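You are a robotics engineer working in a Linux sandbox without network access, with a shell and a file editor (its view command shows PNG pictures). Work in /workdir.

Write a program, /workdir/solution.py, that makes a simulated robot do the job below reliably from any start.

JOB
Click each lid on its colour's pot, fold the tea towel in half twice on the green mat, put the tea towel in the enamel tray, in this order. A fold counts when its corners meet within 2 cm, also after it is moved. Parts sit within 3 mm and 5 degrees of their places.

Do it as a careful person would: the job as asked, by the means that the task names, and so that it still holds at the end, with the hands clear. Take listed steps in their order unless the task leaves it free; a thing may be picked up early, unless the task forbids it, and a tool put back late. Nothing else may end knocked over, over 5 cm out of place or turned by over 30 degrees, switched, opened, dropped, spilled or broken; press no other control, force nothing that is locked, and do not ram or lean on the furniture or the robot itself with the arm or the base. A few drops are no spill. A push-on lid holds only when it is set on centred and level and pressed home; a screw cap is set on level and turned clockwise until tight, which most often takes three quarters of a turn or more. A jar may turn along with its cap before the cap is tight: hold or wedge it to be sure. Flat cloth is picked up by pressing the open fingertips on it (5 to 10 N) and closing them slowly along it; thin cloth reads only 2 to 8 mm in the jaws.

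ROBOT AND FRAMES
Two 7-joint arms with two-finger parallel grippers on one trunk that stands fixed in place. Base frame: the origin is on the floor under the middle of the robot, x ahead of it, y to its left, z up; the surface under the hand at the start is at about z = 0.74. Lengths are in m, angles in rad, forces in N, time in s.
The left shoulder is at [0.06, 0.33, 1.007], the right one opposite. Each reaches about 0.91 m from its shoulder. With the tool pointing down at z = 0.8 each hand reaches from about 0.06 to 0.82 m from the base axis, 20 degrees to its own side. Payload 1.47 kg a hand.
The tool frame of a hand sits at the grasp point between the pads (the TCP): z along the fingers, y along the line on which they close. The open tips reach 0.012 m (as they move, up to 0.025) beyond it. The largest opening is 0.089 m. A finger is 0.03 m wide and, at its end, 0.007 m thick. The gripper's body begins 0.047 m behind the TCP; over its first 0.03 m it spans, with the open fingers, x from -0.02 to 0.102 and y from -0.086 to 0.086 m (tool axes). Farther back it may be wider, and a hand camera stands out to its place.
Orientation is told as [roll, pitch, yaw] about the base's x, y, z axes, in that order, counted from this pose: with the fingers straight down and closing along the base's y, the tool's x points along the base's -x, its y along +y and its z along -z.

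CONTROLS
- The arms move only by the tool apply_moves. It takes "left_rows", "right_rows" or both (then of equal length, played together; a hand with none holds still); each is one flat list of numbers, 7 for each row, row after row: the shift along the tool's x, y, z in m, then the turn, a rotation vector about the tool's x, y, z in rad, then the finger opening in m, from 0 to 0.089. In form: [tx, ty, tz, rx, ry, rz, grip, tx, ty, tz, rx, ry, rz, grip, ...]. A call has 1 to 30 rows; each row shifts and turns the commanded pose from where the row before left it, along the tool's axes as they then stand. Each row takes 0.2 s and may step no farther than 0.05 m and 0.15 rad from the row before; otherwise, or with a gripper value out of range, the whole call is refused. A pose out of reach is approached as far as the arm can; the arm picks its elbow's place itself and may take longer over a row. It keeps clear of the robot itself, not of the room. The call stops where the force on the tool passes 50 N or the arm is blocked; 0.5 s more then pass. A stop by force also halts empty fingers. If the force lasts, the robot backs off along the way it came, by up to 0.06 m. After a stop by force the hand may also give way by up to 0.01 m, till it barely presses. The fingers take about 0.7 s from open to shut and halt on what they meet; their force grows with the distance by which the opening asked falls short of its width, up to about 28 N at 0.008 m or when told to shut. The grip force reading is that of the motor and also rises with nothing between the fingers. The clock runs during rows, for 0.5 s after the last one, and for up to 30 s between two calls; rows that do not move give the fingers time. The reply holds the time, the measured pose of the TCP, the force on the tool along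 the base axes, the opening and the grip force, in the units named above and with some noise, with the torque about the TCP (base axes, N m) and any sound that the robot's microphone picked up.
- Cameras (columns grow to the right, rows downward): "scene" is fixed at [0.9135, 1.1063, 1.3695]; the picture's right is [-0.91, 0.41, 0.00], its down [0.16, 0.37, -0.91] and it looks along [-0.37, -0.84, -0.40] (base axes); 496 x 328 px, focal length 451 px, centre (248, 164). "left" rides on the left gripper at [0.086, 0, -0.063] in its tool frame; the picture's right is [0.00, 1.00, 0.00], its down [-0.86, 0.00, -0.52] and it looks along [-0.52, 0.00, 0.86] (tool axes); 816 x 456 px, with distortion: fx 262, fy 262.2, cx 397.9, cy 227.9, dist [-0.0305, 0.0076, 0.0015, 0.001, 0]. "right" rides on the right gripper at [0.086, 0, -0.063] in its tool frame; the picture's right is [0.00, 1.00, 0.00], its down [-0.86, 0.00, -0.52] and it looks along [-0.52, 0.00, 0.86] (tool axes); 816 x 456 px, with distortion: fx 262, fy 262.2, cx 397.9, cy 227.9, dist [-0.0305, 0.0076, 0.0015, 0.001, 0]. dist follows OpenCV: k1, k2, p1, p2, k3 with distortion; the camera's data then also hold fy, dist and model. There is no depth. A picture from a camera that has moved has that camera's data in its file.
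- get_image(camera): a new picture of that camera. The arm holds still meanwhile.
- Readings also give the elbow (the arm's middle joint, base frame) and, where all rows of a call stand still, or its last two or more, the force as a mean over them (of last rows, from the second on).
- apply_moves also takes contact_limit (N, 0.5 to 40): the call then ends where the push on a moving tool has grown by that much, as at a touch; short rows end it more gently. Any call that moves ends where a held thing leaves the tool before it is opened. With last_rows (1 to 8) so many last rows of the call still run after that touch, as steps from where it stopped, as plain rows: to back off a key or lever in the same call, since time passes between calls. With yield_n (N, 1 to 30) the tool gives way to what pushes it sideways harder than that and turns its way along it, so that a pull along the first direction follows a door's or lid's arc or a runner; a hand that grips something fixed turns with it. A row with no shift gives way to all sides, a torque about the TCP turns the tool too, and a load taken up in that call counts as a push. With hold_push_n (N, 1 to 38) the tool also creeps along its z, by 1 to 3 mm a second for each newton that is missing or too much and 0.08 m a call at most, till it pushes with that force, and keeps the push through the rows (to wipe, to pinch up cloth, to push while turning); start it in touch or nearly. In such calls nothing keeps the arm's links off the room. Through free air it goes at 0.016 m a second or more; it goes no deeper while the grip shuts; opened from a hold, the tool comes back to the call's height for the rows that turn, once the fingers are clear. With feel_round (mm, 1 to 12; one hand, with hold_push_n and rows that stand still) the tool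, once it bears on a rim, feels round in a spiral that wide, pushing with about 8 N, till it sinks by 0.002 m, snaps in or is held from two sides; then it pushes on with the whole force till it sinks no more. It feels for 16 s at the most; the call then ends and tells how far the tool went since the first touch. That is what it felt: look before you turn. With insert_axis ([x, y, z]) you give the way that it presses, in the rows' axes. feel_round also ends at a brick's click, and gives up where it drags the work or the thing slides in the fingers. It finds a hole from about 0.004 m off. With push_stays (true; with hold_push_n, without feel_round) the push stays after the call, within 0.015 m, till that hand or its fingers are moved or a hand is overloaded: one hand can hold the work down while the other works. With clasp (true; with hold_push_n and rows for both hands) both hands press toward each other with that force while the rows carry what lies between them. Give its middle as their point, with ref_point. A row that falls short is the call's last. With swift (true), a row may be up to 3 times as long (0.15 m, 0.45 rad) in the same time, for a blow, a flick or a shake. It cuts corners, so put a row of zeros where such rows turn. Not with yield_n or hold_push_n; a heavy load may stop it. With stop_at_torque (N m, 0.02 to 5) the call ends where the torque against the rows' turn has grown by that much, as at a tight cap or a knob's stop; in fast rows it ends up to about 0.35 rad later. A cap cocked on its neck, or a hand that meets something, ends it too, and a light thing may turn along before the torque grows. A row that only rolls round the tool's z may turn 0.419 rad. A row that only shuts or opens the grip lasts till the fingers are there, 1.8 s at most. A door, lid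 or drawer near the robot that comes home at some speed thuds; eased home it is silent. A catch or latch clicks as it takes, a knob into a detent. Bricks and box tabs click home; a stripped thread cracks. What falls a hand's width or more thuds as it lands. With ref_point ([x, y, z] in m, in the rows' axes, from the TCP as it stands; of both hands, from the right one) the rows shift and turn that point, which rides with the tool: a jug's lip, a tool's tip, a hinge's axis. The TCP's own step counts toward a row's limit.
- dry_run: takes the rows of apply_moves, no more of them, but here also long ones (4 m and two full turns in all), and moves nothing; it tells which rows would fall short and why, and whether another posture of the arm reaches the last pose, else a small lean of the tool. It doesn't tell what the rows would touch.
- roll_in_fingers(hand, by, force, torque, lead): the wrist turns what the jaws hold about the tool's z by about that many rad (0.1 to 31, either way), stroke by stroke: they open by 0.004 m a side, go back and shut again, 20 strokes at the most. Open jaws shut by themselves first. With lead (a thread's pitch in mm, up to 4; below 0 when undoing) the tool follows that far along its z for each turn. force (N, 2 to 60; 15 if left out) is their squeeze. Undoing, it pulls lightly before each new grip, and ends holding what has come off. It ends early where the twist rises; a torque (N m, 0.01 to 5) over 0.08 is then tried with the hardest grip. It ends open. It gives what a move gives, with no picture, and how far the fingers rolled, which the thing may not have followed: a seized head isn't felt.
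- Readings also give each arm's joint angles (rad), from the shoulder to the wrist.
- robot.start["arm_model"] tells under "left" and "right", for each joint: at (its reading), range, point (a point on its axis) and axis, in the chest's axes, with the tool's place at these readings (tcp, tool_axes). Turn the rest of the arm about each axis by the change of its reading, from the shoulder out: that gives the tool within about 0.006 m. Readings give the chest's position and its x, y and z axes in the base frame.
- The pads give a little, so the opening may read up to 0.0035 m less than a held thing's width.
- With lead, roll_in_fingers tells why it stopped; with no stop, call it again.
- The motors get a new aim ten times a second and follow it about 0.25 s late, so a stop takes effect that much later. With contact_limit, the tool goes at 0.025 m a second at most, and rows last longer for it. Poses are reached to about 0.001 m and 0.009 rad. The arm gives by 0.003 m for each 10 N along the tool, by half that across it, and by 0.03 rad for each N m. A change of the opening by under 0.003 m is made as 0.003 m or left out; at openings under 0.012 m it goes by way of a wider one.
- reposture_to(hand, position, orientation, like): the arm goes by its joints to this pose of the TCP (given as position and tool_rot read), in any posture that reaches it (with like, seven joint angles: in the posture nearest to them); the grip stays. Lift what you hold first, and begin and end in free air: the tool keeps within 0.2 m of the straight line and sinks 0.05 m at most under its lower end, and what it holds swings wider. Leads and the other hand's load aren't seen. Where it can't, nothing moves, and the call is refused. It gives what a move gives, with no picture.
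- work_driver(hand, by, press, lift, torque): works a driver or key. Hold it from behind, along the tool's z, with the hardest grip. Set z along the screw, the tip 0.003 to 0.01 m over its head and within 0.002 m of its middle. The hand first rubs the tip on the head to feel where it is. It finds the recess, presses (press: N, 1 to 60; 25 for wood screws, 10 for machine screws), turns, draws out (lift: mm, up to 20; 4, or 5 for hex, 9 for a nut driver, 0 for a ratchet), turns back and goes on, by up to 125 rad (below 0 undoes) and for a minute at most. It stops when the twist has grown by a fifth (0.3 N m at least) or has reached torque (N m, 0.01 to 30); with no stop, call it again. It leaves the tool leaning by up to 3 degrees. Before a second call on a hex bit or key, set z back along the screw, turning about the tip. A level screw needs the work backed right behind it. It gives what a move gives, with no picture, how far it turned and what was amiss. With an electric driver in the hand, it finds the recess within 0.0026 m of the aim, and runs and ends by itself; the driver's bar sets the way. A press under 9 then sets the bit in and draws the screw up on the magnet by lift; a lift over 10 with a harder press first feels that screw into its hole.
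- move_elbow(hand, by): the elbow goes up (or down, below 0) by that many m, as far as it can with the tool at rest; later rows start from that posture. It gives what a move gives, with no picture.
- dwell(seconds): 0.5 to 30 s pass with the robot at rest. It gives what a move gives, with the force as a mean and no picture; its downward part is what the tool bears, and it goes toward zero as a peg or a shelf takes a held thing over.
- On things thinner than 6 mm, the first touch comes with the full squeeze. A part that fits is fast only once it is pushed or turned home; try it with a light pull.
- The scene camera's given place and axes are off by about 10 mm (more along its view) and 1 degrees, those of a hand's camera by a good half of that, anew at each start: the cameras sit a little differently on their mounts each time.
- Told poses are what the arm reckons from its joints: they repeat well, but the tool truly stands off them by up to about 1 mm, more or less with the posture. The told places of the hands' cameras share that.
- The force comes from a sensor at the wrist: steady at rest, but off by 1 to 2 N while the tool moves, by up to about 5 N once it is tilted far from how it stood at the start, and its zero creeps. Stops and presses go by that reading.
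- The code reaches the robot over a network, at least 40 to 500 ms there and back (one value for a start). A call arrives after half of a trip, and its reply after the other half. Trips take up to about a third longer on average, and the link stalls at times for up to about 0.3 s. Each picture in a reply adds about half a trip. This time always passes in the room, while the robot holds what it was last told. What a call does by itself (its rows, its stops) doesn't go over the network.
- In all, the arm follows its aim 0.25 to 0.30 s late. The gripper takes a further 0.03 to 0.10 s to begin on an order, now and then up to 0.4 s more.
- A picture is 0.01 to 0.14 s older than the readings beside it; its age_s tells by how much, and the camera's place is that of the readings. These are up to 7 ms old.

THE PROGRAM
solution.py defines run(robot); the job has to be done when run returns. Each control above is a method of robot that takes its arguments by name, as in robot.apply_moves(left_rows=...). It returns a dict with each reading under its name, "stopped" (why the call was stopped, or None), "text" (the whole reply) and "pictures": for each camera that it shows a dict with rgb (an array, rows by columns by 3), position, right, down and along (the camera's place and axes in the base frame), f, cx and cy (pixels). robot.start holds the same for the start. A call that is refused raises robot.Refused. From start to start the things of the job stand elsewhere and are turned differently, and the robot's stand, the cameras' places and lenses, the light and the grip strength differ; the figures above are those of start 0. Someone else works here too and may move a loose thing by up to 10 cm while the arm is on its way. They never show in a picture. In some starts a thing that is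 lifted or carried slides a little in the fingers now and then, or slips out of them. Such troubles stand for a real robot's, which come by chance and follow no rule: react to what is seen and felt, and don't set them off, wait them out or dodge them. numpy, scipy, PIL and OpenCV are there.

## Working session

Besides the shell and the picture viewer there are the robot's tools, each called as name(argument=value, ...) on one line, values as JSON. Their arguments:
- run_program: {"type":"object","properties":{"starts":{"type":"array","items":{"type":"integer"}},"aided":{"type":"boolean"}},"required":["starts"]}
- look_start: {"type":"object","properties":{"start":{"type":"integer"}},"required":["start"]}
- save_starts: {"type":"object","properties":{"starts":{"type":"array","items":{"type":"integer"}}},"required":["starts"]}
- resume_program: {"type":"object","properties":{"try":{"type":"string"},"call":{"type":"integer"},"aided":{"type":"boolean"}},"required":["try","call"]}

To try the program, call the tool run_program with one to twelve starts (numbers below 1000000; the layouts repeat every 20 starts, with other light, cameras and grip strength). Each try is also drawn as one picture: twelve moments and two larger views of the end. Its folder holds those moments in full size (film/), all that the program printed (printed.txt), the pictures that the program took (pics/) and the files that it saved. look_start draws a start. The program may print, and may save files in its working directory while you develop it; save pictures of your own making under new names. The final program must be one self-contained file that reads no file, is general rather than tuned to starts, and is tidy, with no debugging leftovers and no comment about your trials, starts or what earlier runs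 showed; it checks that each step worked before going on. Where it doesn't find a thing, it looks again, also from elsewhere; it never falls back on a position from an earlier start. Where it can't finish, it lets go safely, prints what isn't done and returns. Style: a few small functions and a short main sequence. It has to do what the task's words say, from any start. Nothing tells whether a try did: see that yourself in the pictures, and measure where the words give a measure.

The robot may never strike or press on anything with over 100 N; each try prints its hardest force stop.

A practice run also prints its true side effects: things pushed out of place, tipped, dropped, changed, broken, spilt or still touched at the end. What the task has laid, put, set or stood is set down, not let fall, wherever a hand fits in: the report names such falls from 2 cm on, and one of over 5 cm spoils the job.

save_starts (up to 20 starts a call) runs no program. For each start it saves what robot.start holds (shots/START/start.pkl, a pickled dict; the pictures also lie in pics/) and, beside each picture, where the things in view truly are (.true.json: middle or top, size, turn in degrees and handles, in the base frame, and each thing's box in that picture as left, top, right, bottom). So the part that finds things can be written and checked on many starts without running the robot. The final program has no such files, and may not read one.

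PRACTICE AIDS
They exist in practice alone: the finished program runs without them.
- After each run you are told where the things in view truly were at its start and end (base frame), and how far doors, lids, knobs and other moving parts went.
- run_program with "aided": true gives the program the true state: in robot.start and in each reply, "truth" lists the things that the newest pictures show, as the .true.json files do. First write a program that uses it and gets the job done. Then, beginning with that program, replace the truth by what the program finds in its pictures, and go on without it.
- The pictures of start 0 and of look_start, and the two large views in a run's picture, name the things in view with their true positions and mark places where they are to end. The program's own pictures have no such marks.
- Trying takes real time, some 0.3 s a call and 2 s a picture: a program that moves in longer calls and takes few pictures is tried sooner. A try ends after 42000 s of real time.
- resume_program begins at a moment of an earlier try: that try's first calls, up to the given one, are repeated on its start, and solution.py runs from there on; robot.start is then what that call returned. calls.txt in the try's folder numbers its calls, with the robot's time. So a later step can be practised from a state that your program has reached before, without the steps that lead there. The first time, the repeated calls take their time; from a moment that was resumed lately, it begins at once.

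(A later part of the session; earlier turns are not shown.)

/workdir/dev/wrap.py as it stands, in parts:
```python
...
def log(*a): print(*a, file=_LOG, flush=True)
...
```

View /workdir/dev/v.png

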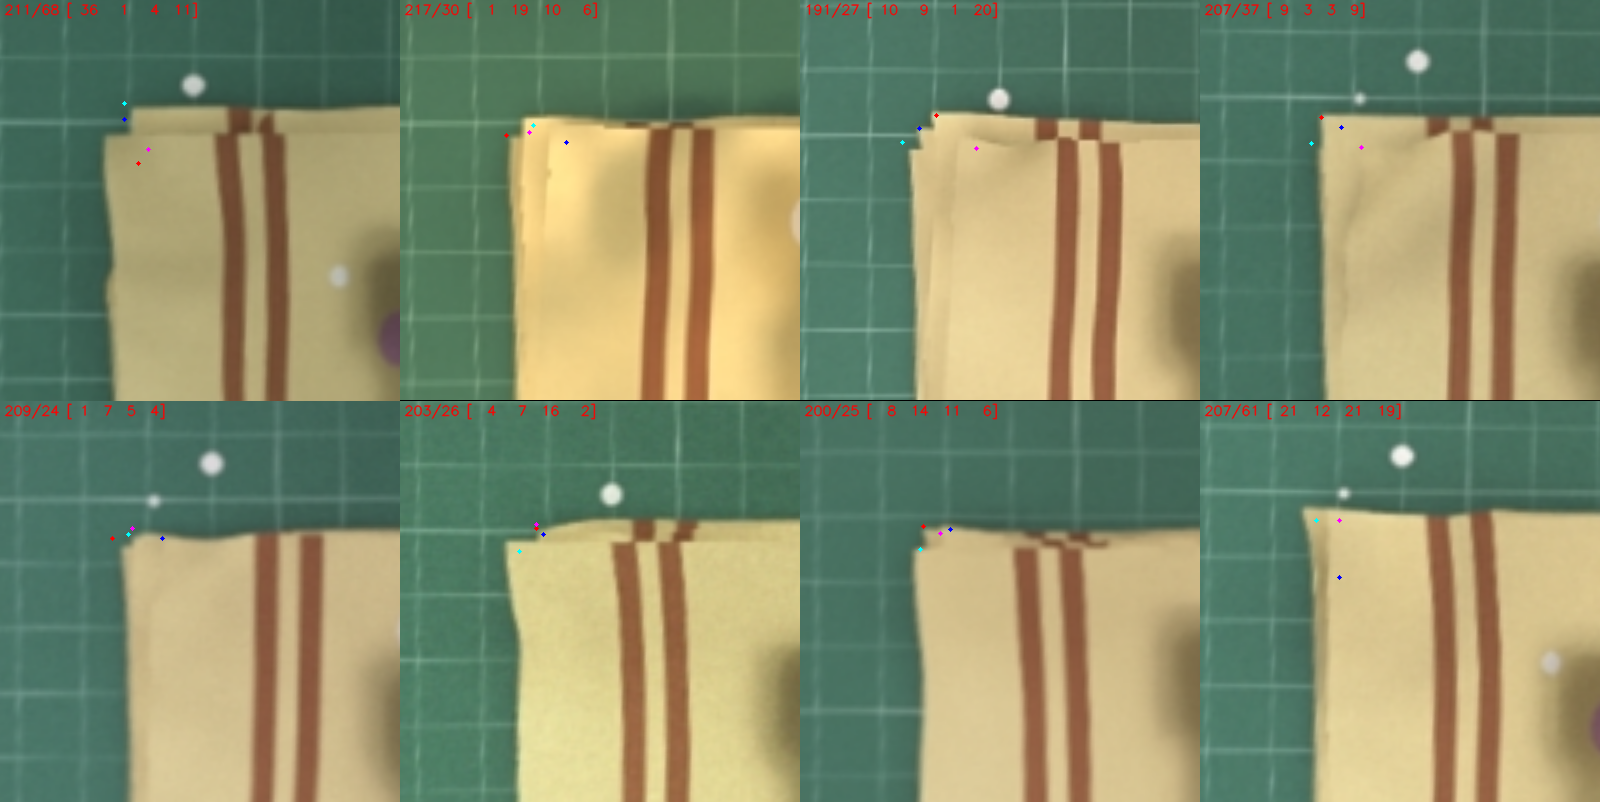

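```bash
cd /workdir; cat > dev/tab.py <<'E'
"""every attempt: flat z by NL FL FR NR, then the corner vectors after each fold and in the tray"""
import sys,re,numpy as np
def C(l):
    m=re.search(r' C(\[\[.*\]\])',l)
    if m: return np.array(eval(m.group(1)),float)
    m=re.search(r'shot\d+_\w+ (\[\[.*\]\])',l)
    if m: return np.array(eval(m.group(1)))*1e3
def mx(c,k=3): return max(np.linalg.norm((a-b)[:k]) for a in c for b in c)
def fmt(v): return '('+','.join('%3d'%round(x) for x in v)+')'
for d in sys.argv[1:]:
    last=None; s=None
    for l in open(d+'/log.txt'):
        c=C(l)
        if c is not None: last=c
        if last is None: continue
        if l.startswith('> fold_first'):
            r=last-last.mean(0); o=[int(np.argmax(r[:,:2]@w)) for w in((-1,1),(1,1),(1,-1),(-1,-1))]; s='%s_%s z %s'%(d[-12:-9],d[-3:],fmt(last[o,2]-740))
        elif s and l.startswith('< turn_over_end'):
            c=last[o]; s+=' F2 '+''.join(fmt(v-c[0]) for v in c[1:])+' %2d'%round(mx(c))
        elif s and l.startswith('< lower_into'):
            c=last[o]; s+=' T '+''.join(fmt(v-c[0]) for v in c[1:])+' %2d/%2d'%(round(mx(c)),round(mx(c,2)))
        elif s and l.startswith(('< lay_in_tray','! MISHAP')): print(s,l[9:24] if l[0]=='!' else ''); s=None
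E
python3 dev/tab.py runs/077_* runs/083_* runs/087_*
```

```text
077_160 z (  2,  8,  1,  1) F2 (  3, -2,  7)( -1, -3, 12)(  0, -5, 13) 14 T ( -3, -1, -5)( -4,  1, -7)( -6, -1, -8) 10/ 6 
077_161 z (  1,  2,  1,  1) F2 (  3, -1,  7)(  0,-11, 10)( -2, -4,  9) 15 T ( -5, -1, -4)( -7,-12, -8)( -1,  9, -8) 22/22 lay_in_tray the
077_162 z (  1,  1,  6, 19) F2 (  4, -1,  1)(  3, -5,  3)(-19,-27, 20) 40 T ( -7, -1, -2)( -7,  1, -4)(  6,-21, -6) 26/26 
077_163 z (  4,  8,  3,  1) F2 (  2,  1,  6)( -1,-10, 10)( -2, -4, 12) 14 T ( -3,  2, -8)( -4, -6,-11)(  1,  9,-11) 16/16 
077_165 z ( 10,  1,  1,  1) F2 (  4, -1,  3)(  0,  0,  9)( -1, -1, 11) 11 T ( -6,  4,-11)( -8,  6,-15)( -9,  7,-17) 20/11 
077_166 z (  1, 18,  3,  5) F2 (  2, -7,  1)(  1, -3,  9)( -5, -9, 13) 17 T ( -6, -3,  1)( -8,  3, -5)( -7, -2, -9) 12/ 9 lay_in_tray the
077_169 z (  8,  2, 18,  5) F2 (  2,  7,  2)(-10,-17,  5)( -3, -1, 27) 28 T ( -9, 10, -1)(  0,-13, -6)(-15, 21,-14) 38/37 
077_171 z (  1,  1,  8, 14) F2 (  4, -1,  0)(  3, -2,  2)(-12,-22, 19) 33 T ( -8, -2,  2)(-12,  1, -2)(  5,-16, -8) 25/24 
077_174 z (  1,  1,  6,  1) F2 (  1, -4,  1)( -1, -5,  3)( -1, -8,  6) 10 T ( -1, -2, -1)( -1, -2, -3)(  0, -4, -6)  7/ 4 lay_in_tray the
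077_177 z (  1,  2,  1,  1) F2 (  1, -7,  1)(  0, -5,  8)( -1, -9, 11) 14 T ( -4, -5,  1)( -7,  0, -6)( -8, -3, -8) 12/ 9 
077_178 z (  1, 14,  3,  4) F2 (  2, -4,  0)(  1, -1,  5)( -5, -5, 10) 12 T ( -4, -4,  0)( -6,  0, -2)( -7, -3, -8) 11/ 8 
083_180 z (  2,  9,  1,  1) F2 ( -2, -4,  9)( -5, -9, 10)(-10, -5, 14) 18 T (  0,  0, -6)( -3,-10, -7)(  4, 10, -6) 21/21 
083_183 z (  1,  9,  3,  6) F2 (  6,  1,  1)(  4, -1,  3)(  0, -2, 10) 11 T (-10, -1,  1)(-13,  1,  0)(-14,  2, -8) 16/14 
083_186 z (  2,  6,  5,  1) F2 (  2,  3,  5)(  0, -2,  6)( -4,  0,  6)  7 T ( -5,  3, -6)( -6, -4, -8)( -5,  5, -7) 11/ 9 
083_191 z (  5, 10,  6,  6) F2 (  4, -5,  8)(  8,-10,  9)( -2,-22, 19) 29 fold_second the
083_194 z (  2,  1,  2,  1) F2 (  3, -6,  7)( -2,-13, 12)( -1,-14, 13) 19 T ( -4, -2, -4)( -7,-11, -9)( -7, -2,-10) 16/13 
083_197 z (  1,  5,  3,  4) F2 (  5,  0,  2)(  4,  2,  2)(  1, -6, 15) 16 T ( -3,  7, -1)( -5, 24,  0)( -9, 26, -6) 28/28 lay_in_tray the
087_200 z (  1,  4,  1,  1) F2 (  2,  5,  2)(  1, -3,  8)( -5,  6,  5) 11 T ( -3,  6, -1)( -6,  1, -5)( -4,  7, -6) 10/ 8 
087_201 z (  3,  4,  1,  1) F2 (  3, -2,  4)( -1, -7, 11)( -5, -5, 10) 13 T ( -4, -1, -8)( -4, -4, -9)( -4, -3,-11) 12/ 6 
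087_202 z (  1, 10,  6,  1) F2 (  6,  0,  6)(  6,  2,  8)( -1, -6, 10) 12 T (-10, -3, -4)(-12,  0, -5)(-12, -6, -9) 16/13 
087_203 z (  2,  1,  4,  1) F2 ( -1,  0,  2)( -3, -2,  5)( -8,  5, 14) 17 T ( -4,  4, -1)( -4,  6, -4)( -5, 11,-14) 18/12 
087_205 z (  1,  3,  1,  1) F2 (  3, -4,  6)(  5, -3, 11)(  3, -3, 13) 14 T ( -5, -3, -7)( -9, -1, -9)(-10, -3,-10) 14/10 
087_206 z (  1,  6,  1,  1) F2 (  2,  0,  5)( -1, -6,  9)( -3, -2, 11) 12 T ( -5,  2, -3)( -6, -3, -7)( -6,  0, -9) 11/ 7 
087_207 z (  1, 10,  1,  3) F2 (  5, -9,  0)(  8, -3,  6)( -1,-15,  6) 16 fold_second the
087_207 z (  1,  1,  1,  1) F2 ( 17,  7,  9)( 17,  0,  7)( 17,  0,  9) 20 T (-10,  2, -2)(-13, -5, -5)(-13, -7, -6) 16/15 
087_209 z (  1, 13,  2,  1) F2 (  3, -6,  3)(  1, -5,  4)(  0,-15,  6) 16 fold_second the
087_211 z (  1,  5,  6,  1) F2 (  2, -4,  1)(  0, -2,  2)( -8, -4,  7) 12 T ( -6, -6,  1)( -6, -3,  1)( -7, -5, -7) 11/ 9 lay_in_tray the
087_211 z ( 14,  1,  1,  8) F2 (  5,  0,  3)( -9, -7, 10)(-13, -4, 35) 38 T (-11,  4, -9)(  0, -4,-16)(-14,  9,-18) 25/19 
087_214 z (  3,  1,  1,  1) F2 (  3, -1,  1)( -3,  3,  9)( -7,  3, 12) 15 T ( -6,  0, -1)( -4,  4,-10)( -2,  5,-11) 12/ 6 
087_217 z (  6,  9,  7,  5) F2 (  1, -7,  5)(  3, -8,  9)( -2,-18, 18) 26 fold_second the
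087_217 z (  2,  5,  5,  1) F2 (  1, -8,  4)( -3, -4, 12)( -5,-11, 13) 18 T ( -6, -6, -7)( -4, -1, -6)( -3, -8, -9) 12/ 9 
```

```bash
cd /workdir; wc -l src/*; cat src/0_*.py src/1_*.py src/2_*.py
```

```text
   47 src/0_head.py
  132 src/1_arms.py
  166 src/2_sight.py
  115 src/3_round_sight.py
  171 src/4_towel_sight.py
  171 src/5_lids.py
  224 src/6_towel.py
  204 src/7_folding.py
   14 src/8_main.py
 1244 total
"""Clicks the lids on their pots, folds the tea towel twice on the mat and lays it in the tray."""
from collections import namedtuple

import cv2
import numpy as np
from numpy.linalg import norm
from scipy.optimize import least_squares, linear_sum_assignment
from scipy.spatial.transform import Rotation as Rot

PI = np.pi
TABLE = 0.74
MAT_HALF = np.array([0.25, 0.32])
SIDE = {'left': 1, 'right': -1}
HANDS = tuple(SIDE)
OPEN = 0.089
LEFTWARD = np.array([0.0, 1.0])


class Unfinished(Exception):
    """A step that could not be done."""


def unit(v):
    v = np.asarray(v, float)
    return v / np.maximum(norm(v, axis=-1, keepdims=True), 1e-9)


def heading(v):
    return np.arctan2(v[1], v[0])


def towards(angle):
    return np.array([np.cos(angle), np.sin(angle)])


def across(v):
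    return np.array([-v[1], v[0]])


def frame(along):
    return np.c_[along, across(along)]


def bell(error, width):
    return np.exp(-(error / width) ** 2)


# ---------------------------------------------------------------- arms
# A pose is [x, y, z, yaw, lean x, lean y]; the lean swings the fingertips out from straight down.

def tool_axes(yaw, lean):
    turn = Rot.from_rotvec([lean[1], -lean[0], 0]) * Rot.from_rotvec([0, 0, yaw])
    return turn.as_matrix() @ np.diag([-1.0, 1.0, -1.0])


def from_shoulder(hand, xy):
    return np.asarray(xy[:2]) - [0.06, 0.33 * SIDE[hand]]


def needed_lean(hand, xy, z, way=None):
    """The least lean, outward or else along the line 'way', with which the hand reaches this point."""
    out = from_shoulder(hand, xy)
    way = unit(out) if way is None or abs(way @ unit(out)) < 0.4 else way * np.sign(way @ out)
    for lean in np.arange(0, 1.5, 0.02):
        axis = np.r_[way * np.sin(lean), -np.cos(lean)]
        wrist = np.r_[out, z - 1.007] - 0.247 * axis
        if np.hypot(norm(np.cross(wrist, axis)) - 0.076, wrist @ axis) < 0.635:
            break
    return way * lean


def at(hand, xy, z, yaw, lean=None):
    """The pose whose fingertips stand where those of an upright tool at (xy, z) would."""
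    lean = needed_lean(hand, xy, z) if lean is None else lean
    return np.r_[np.r_[xy[:2], z] - 0.024 * (tool_axes(yaw, lean)[:, 2] + [0, 0, 1]), yaw, lean]


def touching(hand, xy, z, yaw, onward=(0, 0)):
    """Like 'at', but with both fingertips level and their lowest edges on the spot, even farther onward."""
    lean = needed_lean(hand, xy + onward, z, towards(yaw))
    edge = 0.015 * lean / max(norm(lean), 0.1)
    return at(hand, xy + edge, z + 0.015 * np.sin(norm(lean)), yaw, lean)


def fingertips(point, yaw, lean, gap=0.005):
    """The pose that has the middle between the fingertips at this point."""
    return np.r_[point - (0.024 - 0.0115 * (gap / 0.085) ** 3) * tool_axes(yaw, lean)[:, 2], yaw, lean]


def camera_over(xy, height, yaw, tip=0.35):
    """The pose that puts the hand's camera that high above a point of the table."""
    lean = -towards(yaw) * tip
    return np.r_[np.r_[xy, TABLE + height] - tool_axes(yaw, lean) @ [0.086, 0, -0.063], yaw, lean]


def parked(hand):
    return at(hand, (0.35, 0.47 * SIDE[hand]), 1.05, SIDE[hand] * PI)


def yaw_closing_along(hand, angle, xy, later_turn=0.0):
    """The yaw that closes the jaws along this angle and leaves the wrist most room."""
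    easiest = heading(from_shoulder(hand, xy)) / 2 + SIDE[hand] * PI - later_turn / 2
    return easiest + (angle - easiest) % PI - PI / 2


def row(a, b, grip):
    first, second = tool_axes(a[3], a[4:]), tool_axes(b[3], b[4:])
    return [*(first.T @ (b[:3] - a[:3])), *Rot.from_matrix(first.T @ second).as_rotvec(), grip]


class Rig:
    """The robot, its latest readings and what is known of the cameras and the table."""

    def __init__(self, robot):
        self.robot, self.last = robot, robot.start
        self.grip = {hand: OPEN for hand in HANDS}
        self.mount = {hand: np.zeros(6) for hand in HANDS}
        self.cast = {hand: np.zeros(2) for hand in HANDS}
        self.mat = None         # its middle
        self.edge = None        # the y of the table's right edge
        self.snaps = 0          # how many the microphone has picked up
        self.free_edge = -1     # the towel's edge that was laid down first: -1 near, 1 far

    def pose(self, hand):
        turn = Rot.from_euler('xyz', self.last[hand + '_tool_rot'])
        place, along = self.last[hand + '_position'], turn.apply([0, 0, -1])
        lean = unit(along[:2]) * np.arctan2(norm(along[:2]), -along[2])
        yaw = heading((Rot.from_rotvec([-lean[1], lean[0], 0]) * turn).apply([1, 0, 0]))
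        wrist = heading(from_shoulder(hand, place)) + SIDE[hand] * (PI + self.last[hand + '_joint angles'][6])
        return np.r_[place, yaw + 2 * PI * np.round((wrist - yaw) / (2 * PI)), lean]

    def nudged(self, hand, x=0.0, y=0.0, z=0.0):
        """The pose that has the fingertips so far from where they are."""
        pose = self.pose(hand)
        place = pose[:3] + 0.024 * (tool_axes(pose[3], pose[4:])[:, 2] + [0, 0, 1]) + [x, y, z]
        return at(hand, place, place[2], pose[3])

    def gap(self, hand):
        return self.last[hand + '_finger_gap']

    def holds(self, *hands):
        return all(self.grip[hand] < 0.01 and 0.0004 < self.gap(hand) < 0.018 for hand in hands)

    def play(self, rows, **options):
        """Plays rows for one or both hands; tells whether all of them ran."""
        for k in range(0, max(map(len, rows.values())), 30):
            flat = {hand + '_rows': np.ravel(rows[hand][k:k + 30]).tolist() for hand in rows}
            self.last = self.robot.apply_moves(**flat, **options)
            self.snaps += 'snap' in self.last['text'].partition('heard:')[2]
            if self.last['stopped'] or 'out of reach' in self.last['text']:
                return False
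        return True

    def go(self, ways, grip=None, step=0.048, swift=False, **options):
        """Moves hands through poses ({hand: [pose, ...]}), in step with each other."""
        stride, turn = (0.12, 0.38) if swift else (step, 0.138)
        if grip is not None:
            self.grip.update(dict.fromkeys(ways, grip))
        paths = {hand: [self.pose(hand)] for hand in ways}
        for aims in zip(*ways.values()):
            legs = [aim - paths[hand][-1] for hand, aim in zip(ways, aims)]
            count = int(max(max(norm(leg[:3]) / stride, norm(leg[3:]) / turn) for leg in legs)) + 1
            for hand, aim in zip(ways, aims):
                paths[hand] += list(np.linspace(paths[hand][-1], aim, count + 1)[1:])
        rows = {hand: [row(a, b, self.grip[hand]) for a, b in zip(path, path[1:])] for hand, path in paths.items()}
        done = self.play(rows, **options, **({'swift': True} if swift else {}))
        if 'left the tool' in (self.last['stopped'] or '') and swift:     # open fingers came off what they pressed
            passed = np.argmin(sum(norm(np.array(paths[hand]) - self.pose(hand), axis=1) for hand in ways))
            return self.go({hand: path[passed + 1:] or path[-1:] for hand, path in paths.items()}, swift=True)
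        return done

    def fingers(self, hands, gaps):
        self.grip.update(dict.fromkeys(hands, gaps[-1]))
        return self.play({hand: [[0] * 6 + [gap] for gap in gaps] for hand in hands})

    def view(self, hand):
        return View(self.robot.get_image(camera=hand)['pictures'][hand], self.mount[hand], self.cast[hand])


# ---------------------------------------------------------------- cameras

MAT_TINT = np.array([-0.44, -0.17])     # log(red / green), log(blue / green) under white light
CELL = 0.002                            # the grain of plans drawn from pictures
Box = namedtuple('Box', 'middle along length width')


class View:
    """A hand camera's picture and geometry; mount (shift, turn) and cast are the camera's errors."""

    def __init__(self, picture, mount, cast):
        self.rgb = picture['rgb']
        self.lens = np.array([[picture['f'], 0, picture['cx']], [0, picture['fy'], picture['cy']], [0, 0, 1.0]])
        self.dist = np.array(picture['dist'], float)
        self.told_axes = Rot.from_matrix(np.array([picture[k] for k in ('right', 'down', 'along')]).T).as_matrix()
        self.told_place = np.array(picture['position'], float)
        self.correct(mount)
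        smooth = cv2.GaussianBlur(self.rgb.astype(np.float32), (0, 0), 0.8)
        self.light = smooth[..., 1]
        self.overlit_yellow = (self.light > 232) & (smooth[..., 0] < 1.04 * self.light) & (smooth[..., 2] < 0.91 * self.light)
        self.tint = np.log((smooth[..., ::2] + 4) / (smooth[..., 1:2] + 4)) - cast
        red, blue = np.moveaxis(self.tint + cast, -1, 0)
        self.mat = biggest(closed((red < -0.2) & (blue < 0.15) & (blue - red > 0.12) & (self.light > 25), 1))
        self.mat_tints = (self.tint + cast)[self.mat]

    def correct(self, mount):
        self.place = self.told_place + self.told_axes @ mount[:3]
        self.axes = self.told_axes @ Rot.from_rotvec(mount[3:]).as_matrix()

    def pixel(self, points):
        local = (np.asarray(points, float) - self.place) @ self.axes
        x, y = np.moveaxis(np.clip(local[..., :2] / np.maximum(local[..., 2:], 1e-6), -2.2, 2.2), -1, 0)
        k1, k2, p1, p2, k3 = self.dist
        r2 = x * x + y * y
        radial = 1 + r2 * (k1 + r2 * (k2 + r2 * k3))
        u = x * radial + 2 * p1 * x * y + p2 * (r2 + 2 * x * x)
        v = y * radial + p1 * (r2 + 2 * y * y) + 2 * p2 * x * y
        return np.stack([u, v], -1) * np.diag(self.lens)[:2] + self.lens[:2, 2]

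    def rays(self, pixels):
        flat = cv2.undistortPoints(np.asarray(pixels, float).reshape(-1, 1, 2), self.lens, self.dist)[:, 0]
        return np.c_[flat, np.ones(len(flat))]

    def ground(self, rays, z):
        way = rays @ self.axes.T
        return self.place[:2] + way[:, :2] * (z - self.place[2]) / np.minimum(way[:, 2:], -1e-3)

    def read(self, image, xy, z):
        """The values of an image (of this picture's shape) at points of a level plane."""
        pixels = self.pixel(np.concatenate([xy, np.full_like(xy[..., :1], z)], -1))
        return sample(image, pixels)


def sample(image, pixels):
    spots = np.asarray(pixels, np.float32).reshape(len(pixels), -1, 2)
    values = cv2.remap(image.astype(np.float32), spots, None, cv2.INTER_LINEAR)
    return values.reshape(pixels.shape[:-1] + image.shape[2:])


def grid(low, high, cell):
    return np.stack(np.meshgrid(*[np.arange(a, b, cell) for a, b in zip(low, high)], indexing='ij'), -1)


def morphed(mask, how, radius):
    ball = cv2.getStructuringElement(cv2.MORPH_ELLIPSE, (2 * radius + 1,) * 2)
    return cv2.morphologyEx(mask.astype(np.uint8), how, ball) > 0


def closed(mask, radius):
    return morphed(mask, cv2.MORPH_CLOSE, radius)


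def opened(mask, radius):
    return morphed(mask, cv2.MORPH_OPEN, radius)


def biggest(mask):
    count, labels, stats, _ = cv2.connectedComponentsWithStats(mask.astype(np.uint8), connectivity=4)
    return labels == 1 + np.argmax(stats[1:, 4]) if count > 1 else mask


def filled(mask):
    patches = cv2.findContours(mask.astype(np.uint8), cv2.RETR_EXTERNAL, cv2.CHAIN_APPROX_NONE)[0]
    return cv2.drawContours(mask.astype(np.uint8), patches, -1, 1, cv2.FILLED) > 0


def border(mask):
    """The (column, row) points round a mask's one patch."""
    found = cv2.findContours(mask.astype(np.uint8), cv2.RETR_EXTERNAL, cv2.CHAIN_APPROX_NONE)[0]
    return max(found, key=len)[:, 0].astype(float) if found else np.zeros((0, 2))


def area(outline):
    return cv2.contourArea(outline.astype(np.float32))


def long_axis(outline):
    """The direction (leftward) of the longer side of the least rectangle round an outline."""
    _, (a, b), turn = cv2.minAreaRect(outline.astype(np.float32))
    along = towards(np.radians(turn) + (PI / 2 if b > a else 0))
    return along * np.sign(along[1] or 1)


def softened(misfit):
    """Residuals for a least-squares fit that outliers hardly pull."""
    return np.sign(misfit) * np.sqrt(np.log1p(misfit ** 2))


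def fit_box(outline, size=None):
    """The rectangle, of this size or of any, that an outline follows best; 'along' is its long axis, leftward."""
    def misfit(x):
        local = (outline - x[:2]) @ frame(towards(x[2]))
        return softened((abs(local) - np.divide(size or x[3:], 2)).max(1) / 0.002)

    middle, sides, _ = cv2.minAreaRect(outline.astype(np.float32))
    x = least_squares(misfit, np.r_[middle, heading(long_axis(outline)), max(sides), min(sides)], x_scale=0.003).x
    return Box(x[:2], towards(x[2]), *(size or x[3:]))


def mat_edge(view):
    """Rays to the points where the mat meets wood."""
    points = border(view.mat)
    if len(points) < 50:
        return np.zeros((0, 3))
    normal = unit(np.roll(points, -4, 0) - np.roll(points, 4, 0))[:, ::-1] * [-1, 1]
    steps = np.arange(-4, 5.01, 0.5)
    colours = sample(view.rgb, points[:, None] + steps[:, None] * normal[:, None])
    redness = colours[..., 0] - colours[..., 1]
    inner, outer = redness[:, :3].mean(1), redness[:, -3:].mean(1)
    share = np.clip((redness - inner[:, None]) / np.maximum(outer - inner, 1)[:, None], 0, 1)
    edge = points + (steps[-1] + 0.25 - 0.5 * share.sum(1))[:, None] * normal
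    red, green, blue = (colours[:, -3:].mean(1) + 4).T
    half = np.array(view.mat.shape[::-1]) / 2
    good = (red > 1.12 * green) & (green > 1.15 * blue) & (outer - inner > 25) & (abs(points - half) < half - 7).all(1)
    return view.rays(edge[good][::2]) if good.any() else np.zeros((0, 3))


def calibrate(rig, views):
    """Fits the mat's place and the cameras' errors to the mat as seen in [(hand, view), ...]."""
    edges = [mat_edge(view) for _, view in views]
    cells = grid((0, -1), (1.3, 0.7), 0.004)
    green = biggest(opened(np.max([view.read(view.mat, cells, TABLE) > 0.5 for _, view in views], 0), 3))
    if green.sum() < 5000:
        raise Unfinished('the green mat is not in sight')
    middle, _, turn = cv2.minAreaRect(cells[green].astype(np.float32))
    x = np.r_[np.zeros(12), middle, (np.radians(turn) + PI / 4) % (PI / 2) - PI / 4, 0, 0]
    spread = np.tile([0.005] * 3 + [0.01] * 3, 2)

    def cost(x, scale):
        misfit = []
        for (hand, view), rays in zip(views, edges):
            k = HANDS.index(hand)
            view.correct(x[6 * k:6 * k + 6])
            points = view.ground(rays, TABLE)
            off = (abs((points - x[12:14]) @ frame(towards(x[14]))) - MAT_HALF).max(1)
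            distance = np.hypot(norm(points - view.place[:2], axis=1), view.place[2] - TABLE)
            misfit.append(off * 0.4 / distance - x[15 + k])
        return np.r_[0.5 * softened(np.concatenate(misfit) / scale), x[:12] / spread, x[15:] / 0.0003]

    for scale in (0.01, 0.003, 0.001, 0.0005):
        x = least_squares(cost, x, x_scale=0.003, max_nfev=15, args=(scale,)).x
    rig.mount, rig.mat = {'left': x[:6], 'right': x[6:12]}, x[12:14]
    for hand in HANDS:
        rig.cast[hand] = np.median(np.concatenate([view.mat_tints for own, view in views if own == hand]), 0) - MAT_TINT
```

```bash
cd /workdir; cat src/3_*.py src/4_*.py
```

```text
# ---------------------------------------------------------------- seeing the lids, the pots and the tray

TINTS = {'wood': (0.21, -0.31), 'mat': MAT_TINT, 'plain': (0, 0),
         'pink': (0.35, 0.2), 'green': (-0.5, -0.47), 'red': (0.8, -0.03)}
COLOURS = 'red', 'green', 'pink', 'white', 'black'
Round = namedtuple('Round', 'radius height z')      # z: the usual height of its middle
LID, POT = Round(0.021, 0.016, 0.757), Round(0.0175, 0.026, 0.776)
PITCH = 0.056                                       # from pot to pot in the rack
TRAY_SIZE, TRAY_FLOOR, TRAY_RIM = (0.3, 0.235), 0.753, 0.774
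RING = towards(np.arange(96) * PI / 48).T


def yellow_mask(view):
    red, blue = np.moveaxis(view.tint, -1, 0)
    return opened((blue < -0.22) & (red > -0.12) & (red < -0.41 * blue) & (view.light > 20) | view.overlit_yellow, 1)


def colour_masks(view):
    """For each of TINTS and COLOURS, the pixels that show it."""
    nearest = np.argmin([norm(view.tint - tint, axis=-1) for tint in TINTS.values()], 0)
    nearest[(view.light < 35) & (norm(view.tint, axis=-1) < 0.3)] = list(TINTS).index('plain')
    masks = {name: nearest == k for k, name in enumerate(TINTS)}
    return dict(masks, white=masks['plain'] & (view.light > 85), black=masks['plain'] & (view.light < 135))


def rims(pose, shape):
    """Points round both rims of a cylinder; its pose is [x, y, z, turn about x, turn about y]."""
    points = np.c_[np.r_[RING, RING] * shape.radius, np.repeat([0.5, -0.5], len(RING)) * shape.height]
    return Rot.from_rotvec([*pose[3:], 0]).apply(points) + pose[:3]


def outline_reach(view, own, behind, points, span):
    """Directions in the picture, and how far along each the thing near these points reaches."""
    ways, pixels = RING[::2], view.pixel(points)
    edge = pixels[np.argmax(pixels @ ways.T, 0)]
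    steps = np.arange(-span - 2.5, span + 2.6, 0.5)
    lines = edge[:, None] + steps[:, None] * ways[:, None]
    colours = sample(view.rgb, lines)
    change = norm(colours[:, 6:-4] - colours[:, 4:-6], axis=2)
    rating = change * sample(own, lines)[:, :-10] * sample(behind, lines)[:, 10:]
    best = rating.argmax(1)[:, None]
    weight = np.maximum(change - np.take_along_axis(change, best, 1) / 2, 0) * (abs(np.arange(change.shape[1]) - best) <= 3)
    reach = (edge * ways).sum(1) + weight @ steps[5:-5] / np.maximum(weight.sum(1), 1e-6)
    return ways[rating.max(1) > 5], reach[rating.max(1) > 5]


def fit_round(view, colour, shape, guess, spread):
    """The pose of a lid or pot near a guess, and the share of its outline that bears it out."""
    masks = colour_masks(view)
    own, behind = masks[colour], ~masks[colour] & ~masks['black']
    scaled = np.zeros(5)
    for span, scale in ((0.01, 2), (0.005, 1), (0.002, 0.5)):
        span = np.ceil(span * view.lens[0, 0] / norm(view.place - guess[:3]))
        ways, reach = outline_reach(view, own, behind, rims(guess + scaled * spread, shape), span)

        def misfit(x):
            return (view.pixel(rims(guess + x * spread, shape)) @ ways.T).max(0) - reach

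        scaled = least_squares(lambda x: np.r_[softened(misfit(x) / scale), x], scaled, max_nfev=20).x
    return guess + scaled * spread, np.sum(abs(misfit(scaled)) < 1) / 48


def spot_scores(plans, shape):
    """For each colour and cell, how well a round thing of this shape explains the plans of all views."""
    radius = norm(grid((-0.036, -0.036), (0.037, 0.037), CELL), axis=-1)
    inside, around = radius < shape.radius - 0.003, abs(radius - shape.radius - 0.01) < 0.004
    kernel = inside / inside.sum() - 1.3 * around / around.sum()
    return {colour: np.min([cv2.filter2D(plan[colour], -1, kernel) for plan in plans], 0) for colour in COLOURS}


def find_set(views, middle):
    """Where the pots and the loose lids are around this point, each as {colour: xy}."""
    cells = grid(middle - [0.2, 0.36], middle + [0.25, 0.36], CELL)
    masks = [colour_masks(view) for view in views]
    pots, lids = [spot_scores([{colour: view.read(mask[colour], cells, shape.z) for colour in COLOURS}
                               for view, mask in zip(views, masks)], shape) for shape in (POT, LID)]
    any_pot = np.max(list(pots.values()), 0).clip(0)

    def rack(angle):
        slots = np.round(np.outer(np.arange(-2, 3), towards(angle)) * PITCH / CELL).astype(int)
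        total = sum(np.roll(any_pot, -slot, (0, 1)) for slot in slots)
        return total.max(), (slots + np.unravel_index(total.argmax(), total.shape)) % total.shape

    score, slots = max(map(rack, np.arange(0, PI, 0.015)), key=lambda found: found[0])
    if score < 2:
        return {}, {}
    slots = tuple(slots.T)
    order = linear_sum_assignment([-pots[colour][slots] for colour in COLOURS])[1]
    loose = norm(cells[:, :, None] - cells[slots], axis=-1).min(-1) > 0.03
    lids = {colour: (score * loose).ravel() for colour, score in lids.items()}
    return (dict(zip(COLOURS, cells[slots][order])),
            {colour: cells.reshape(-1, 2)[score.argmax()] for colour, score in lids.items() if score.max() > 0.35})


def find_tray(view):
    """The box of the tray's rim, or None; the towel may lie in it or hang before it."""
    cells = grid(view.place[:2] - 0.35, view.place[:2] + 0.35, CELL)
    bright = view.read(colour_masks(view)['white'] | yellow_mask(view), cells, TRAY_RIM) > 0.5
    solid = opened(filled(closed(bright, 2)), 10)
    for patch in cv2.findContours(solid.astype(np.uint8), cv2.RETR_EXTERNAL, cv2.CHAIN_APPROX_NONE)[0]:
        outline = cells[patch[:, 0, 1], patch[:, 0, 0]]
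        if abs(area(outline) / np.prod(TRAY_SIZE) - 1) < 0.2:
            tray = fit_box(outline)
            if norm(np.subtract(tray[2:], TRAY_SIZE)) < 0.02:
                return tray
    return None


def find_edge(view, mat):
    """The y at which the table's top ends on the right of the mat, or None."""
    cells = grid((view.place[0] - 0.04, mat[1] - MAT_HALF[1] - 0.1), (view.place[0] + 0.12, mat[1] - MAT_HALF[1] - 0.008), 0.0005)
    wooden = view.read(colour_masks(view)['wood'], cells, TABLE).mean(0)[::-1] > 0.5
    return cells[0, -1 - wooden.argmin(), 1] if wooden[0] and not wooden.all() else None


# ---------------------------------------------------------------- seeing the towel

LONG, SHORT = 0.433, 0.313      # the towel's edges
STRIPES = 0.038                 # how far its pairs of stripes run from the short edges
Tip = namedtuple('Tip', 'index place inward sharp clean long_edge on_top')


def towel_outline(view, middle, half, z, mat):
    """The towel's outline within a box, anticlockwise and evenly spaced; empty if it isn't there."""
    cells = grid(middle - half, middle + half, CELL)
    yellow = view.read(yellow_mask(view), cells, z) > 0.5
    not_mat = view.read((view.tint[..., 0] > -0.15) & (view.light > 12), cells, z) > 0.5
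    on_mat = (abs(cells - mat) < MAT_HALF - 0.008).all(-1) & (cells[..., 1] < mat[1] + 0.28)
    body = biggest(closed(yellow, 6))
    nearby = morphed(body, cv2.MORPH_DILATE, 20)
    mask = biggest(opened(closed(not_mat & np.where(on_mat, nearby, body) | body & yellow, 1), 1))
    if mask.sum() * CELL ** 2 < 0.005:
        return np.zeros((0, 2))
    points = cells[0, 0] + border(mask)[:, ::-1] * CELL
    points = (points + np.roll(points, 1, 0) + np.roll(points, -1, 0)) / 3
    run = np.cumsum(norm(points - np.roll(points, 1, 0), axis=1))
    points = np.stack([np.interp(np.arange(0, run[-1], CELL), run, p, period=run[-1]) for p in points.T], 1)
    return points if cv2.contourArea(points.astype(np.float32), True) > 0 else points[::-1]


def fit_line(points):
    """Middle, direction (first to last) and scatter of points along a line."""
    middle = points.mean(0)
    _, sizes, axes = np.linalg.svd(points - middle, full_matrices=False)
    return middle, axes[0] * np.sign(axes[0] @ (points[-1] - points[0])), sizes[1] / np.sqrt(len(points))


def striped(view, corner, short_edge, long_edge):
    """0 to 1: how clearly the stripes run beside this edge of a corner."""
    spots = grid((0.006, -0.03), (0.04, 0.031), CELL) + [0, STRIPES]
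    redness = np.median(view.read(view.tint[..., 0], corner + spots @ [short_edge, long_edge], TABLE + 0.004), 0)
    return np.clip((redness[10:21].mean() - max(redness[:7].mean(), redness[-6:].mean())) / 0.08, 0, 1)


def uncovered(view, corner, short_edge, long_edge):
    """0 to 1: how much of the stripes far from this corner shows, as no other flap lies on them."""
    spots = grid((0.01, -0.005), (0.27, 0.085), CELL)
    redness = view.read(view.tint[..., 0], corner + spots @ [short_edge, long_edge], TABLE + 0.004)
    marks = np.clip(redness - np.median(redness[:40]) - 0.05, 0, 0.1).sum(1)
    return np.clip(marks[-55:] / max(0.6 * marks[:40].mean(), 0.1), 0, 1).mean()


def tips(outline, view):
    """The points that jut out; 'clean' rates each as a true corner that lies flat."""
    def opening(span):
        ahead, behind = unit(np.roll(outline, -span, 0) - outline), unit(np.roll(outline, span, 0) - outline)
        return (heading(behind.T) - heading(ahead.T)) % (2 * PI), unit(ahead + behind)

    if not len(outline):
        return []
    jut, inward = 0.7 * opening(10)[0] + 0.3 * opening(25)[0], opening(15)[1]
    found = []
    for i in np.flatnonzero((jut < 2.55) & (jut == np.min([np.roll(jut, k) for k in range(-14, 15)], 0))):
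        (p, a, scatter_a), (q, b, scatter_b) = [
            fit_line(np.take(outline, i + way * np.arange(4, 22), 0, mode='wrap')) for way in (1, -1)]
        square, corner = bell(a @ b, 0.35), outline[i]
        if square > 0.1:
            corner = p + a * np.linalg.solve(np.c_[a, -b], q - p)[0]
            square *= bell(max(scatter_a, scatter_b), 0.0025) * bell(norm(corner - outline[i]), 0.015)
            marks = striped(view, corner, a, b), striped(view, corner, b, a)
            square *= abs(marks[0] - marks[1])
            a, b = (b, a) if marks[0] > marks[1] else (a, b)
        found.append(Tip(i, outline[i], inward[i], np.clip(2.55 - jut[i], 0, 1), square, a, uncovered(view, corner, b, a)))
    return found


def lies_beyond(outline, pair):
    """Whether the towel lies on the far side of the line between two tips."""
    return (outline.mean(0) - pair['left'].place) @ across(pair['right'].place - pair['left'].place) > 0


def best_pair(outline, found):
    """The tips for the two hands: the ends of a long edge if possible, else far-flung ones."""
    def rating(pair):
        left, right = pair['left'], pair['right']
        span, way = norm(right.place - left.place), unit(right.place - left.place)
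        overreach = sum(max(norm(from_shoulder(hand, pinch_point(pair[hand]))) - 0.71, 0) for hand in HANDS)
        if span < 0.33 or overreach > 0.04 or way[1] > -0.3:
            return 0
        between = np.roll(outline, -left.index, 0)[:(right.index - left.index) % len(outline)]
        straight = bell(np.percentile(abs((between - left.place) @ across(way)), 80), 0.02)
        pointing = [tip.clean * bell(norm(tip.long_edge - SIDE[hand] * way), 0.3) for hand, tip in pair.items()]
        on_top = max(min(1, 3 * share) * tip.on_top ** 2 for share, tip in zip(pointing, pair.values()))
        edge = (3 if lies_beyond(outline, pair) else 1.5) * sum(pointing) + 2 * straight + 4 * on_top
        return edge * bell(span - 0.42, 0.09) + 0.2 * (left.sharp + right.sharp) + 8 * (min(span, 0.5) - 0.38) - 20 * overreach

    pair = max(({'left': left, 'right': right} for left in found for right in found), key=rating, default=None)
    return pair if pair and rating(pair) > 0.3 else None


def pinch_point(tip, inset=0.024):
    return tip.place + inset * tip.inward


Sheet = namedtuple('Sheet', 'middle along length widths near far')


def as_sheet(outline):
    """The outline taken as a rectangle: 'along' is its long axis (leftward), and 'widths' and 'near'
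    give its width and its near edge's points at even steps from the right end to the left."""
    along = long_axis(outline)
    away = -across(along)
    s, t = outline @ along, outline @ away
    ends = np.percentile(s, [4, 96])
    stations = np.linspace(ends[0] + 0.025, ends[1] - 0.025, 21)
    near, far = np.array([[f(t[abs(s - k) < 0.003]) for k in stations] for f in (np.min, np.max)])
    middle = ends.mean() * along + np.median(near + far) / 2 * away
    edges = [np.outer(stations, along) + np.outer(edge, away) for edge in (near, far)]
    return Sheet(middle, along, ends[1] - ends[0], far - near, *edges)


def exit_point(outline, start, way):
    """Where the line from start along way leaves the outline."""
    close = abs((outline - start) @ across(way)) < 0.012
    reach = (outline[close] - start) @ way
    return start + way * np.median(reach[reach > reach.max() - 0.01])


def sheet_corners(outline):
    """The corners of a spread towel as {(hand, edge): (tip, inward, shortfall)}; edge is -1 near, 1 far.
    The shortfall is how far the tip stays inside the rectangle that the towel's edges mark."""
    box, found = fit_box(outline, (LONG, SHORT)), {}
    for hand in HANDS:
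        for edge in (-1, 1):
            sideways, forward = SIDE[hand] * box.along, -edge * across(box.along)
            outward = unit(sideways + forward)
            beyond = (outline - box.middle - sideways * LONG / 2 - forward * SHORT / 2) @ outward
            found[hand, edge] = outline[beyond > beyond.max() - 0.002].mean(0), -outward, -beyond.max()
    return found


def corner_close_up(view, near, inward):
    """A corner seen from close beside it: where its edges would meet, and how high its tip stands."""
    sideways = across(inward)
    edges = unit([inward + sideways, inward - sideways])
    spots = grid((-0.03, -0.03), (0.065, 0.065), 0.0005)
    cloth = spots[biggest(closed(view.read(yellow_mask(view), near + spots @ edges, TABLE + 0.002) > 0.5, 10))]
    beside = [cloth[(cloth[:, 1 - k] > 0.04) & (cloth[:, k] < 0.025), k] for k in (0, 1)]
    if min(map(len, beside)) < 200:
        return near, 0
    place = near + [np.percentile(band, 4) - 0.001 for band in beside] @ edges
    tip = near + cloth[cloth.sum(1) < cloth.sum(1).min() + 0.001].mean(0) @ edges
    return place, (view.place[2] - TABLE) * ((tip - place) @ sideways) / ((tip - view.place[:2]) @ sideways)


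def end_of(box):
    return box.middle + box.along * box.length / 2


def top_layer_off(view, box, end, z):
    """How far at most a folded towel's top layer ends from this point, as told by its stripes in five lanes."""
    spots = end + grid((0, -0.07), (0.0995, 0.0695), 0.001) @ frame(-box.along).T
    lanes = np.median(view.read(view.tint[..., 0], spots, z).reshape(len(spots), 5, -1), 2).T
    return max(abs(0.009 + 0.001 * np.convolve(lane, np.ones(19), 'valid').argmax() - STRIPES) for lane in lanes)


def folded(outline, length, give):
    """The box of a towel that is folded to half its width and to this length, within so much; else None."""
    if not len(outline):
        return None
    box = fit_box(outline)
    if abs(box.length - length) > 0.018 or abs(box.width - SHORT / 2) > 0.02:
        return None
    return box if abs(as_sheet(outline).widths - SHORT / 2).max() < give else None
```

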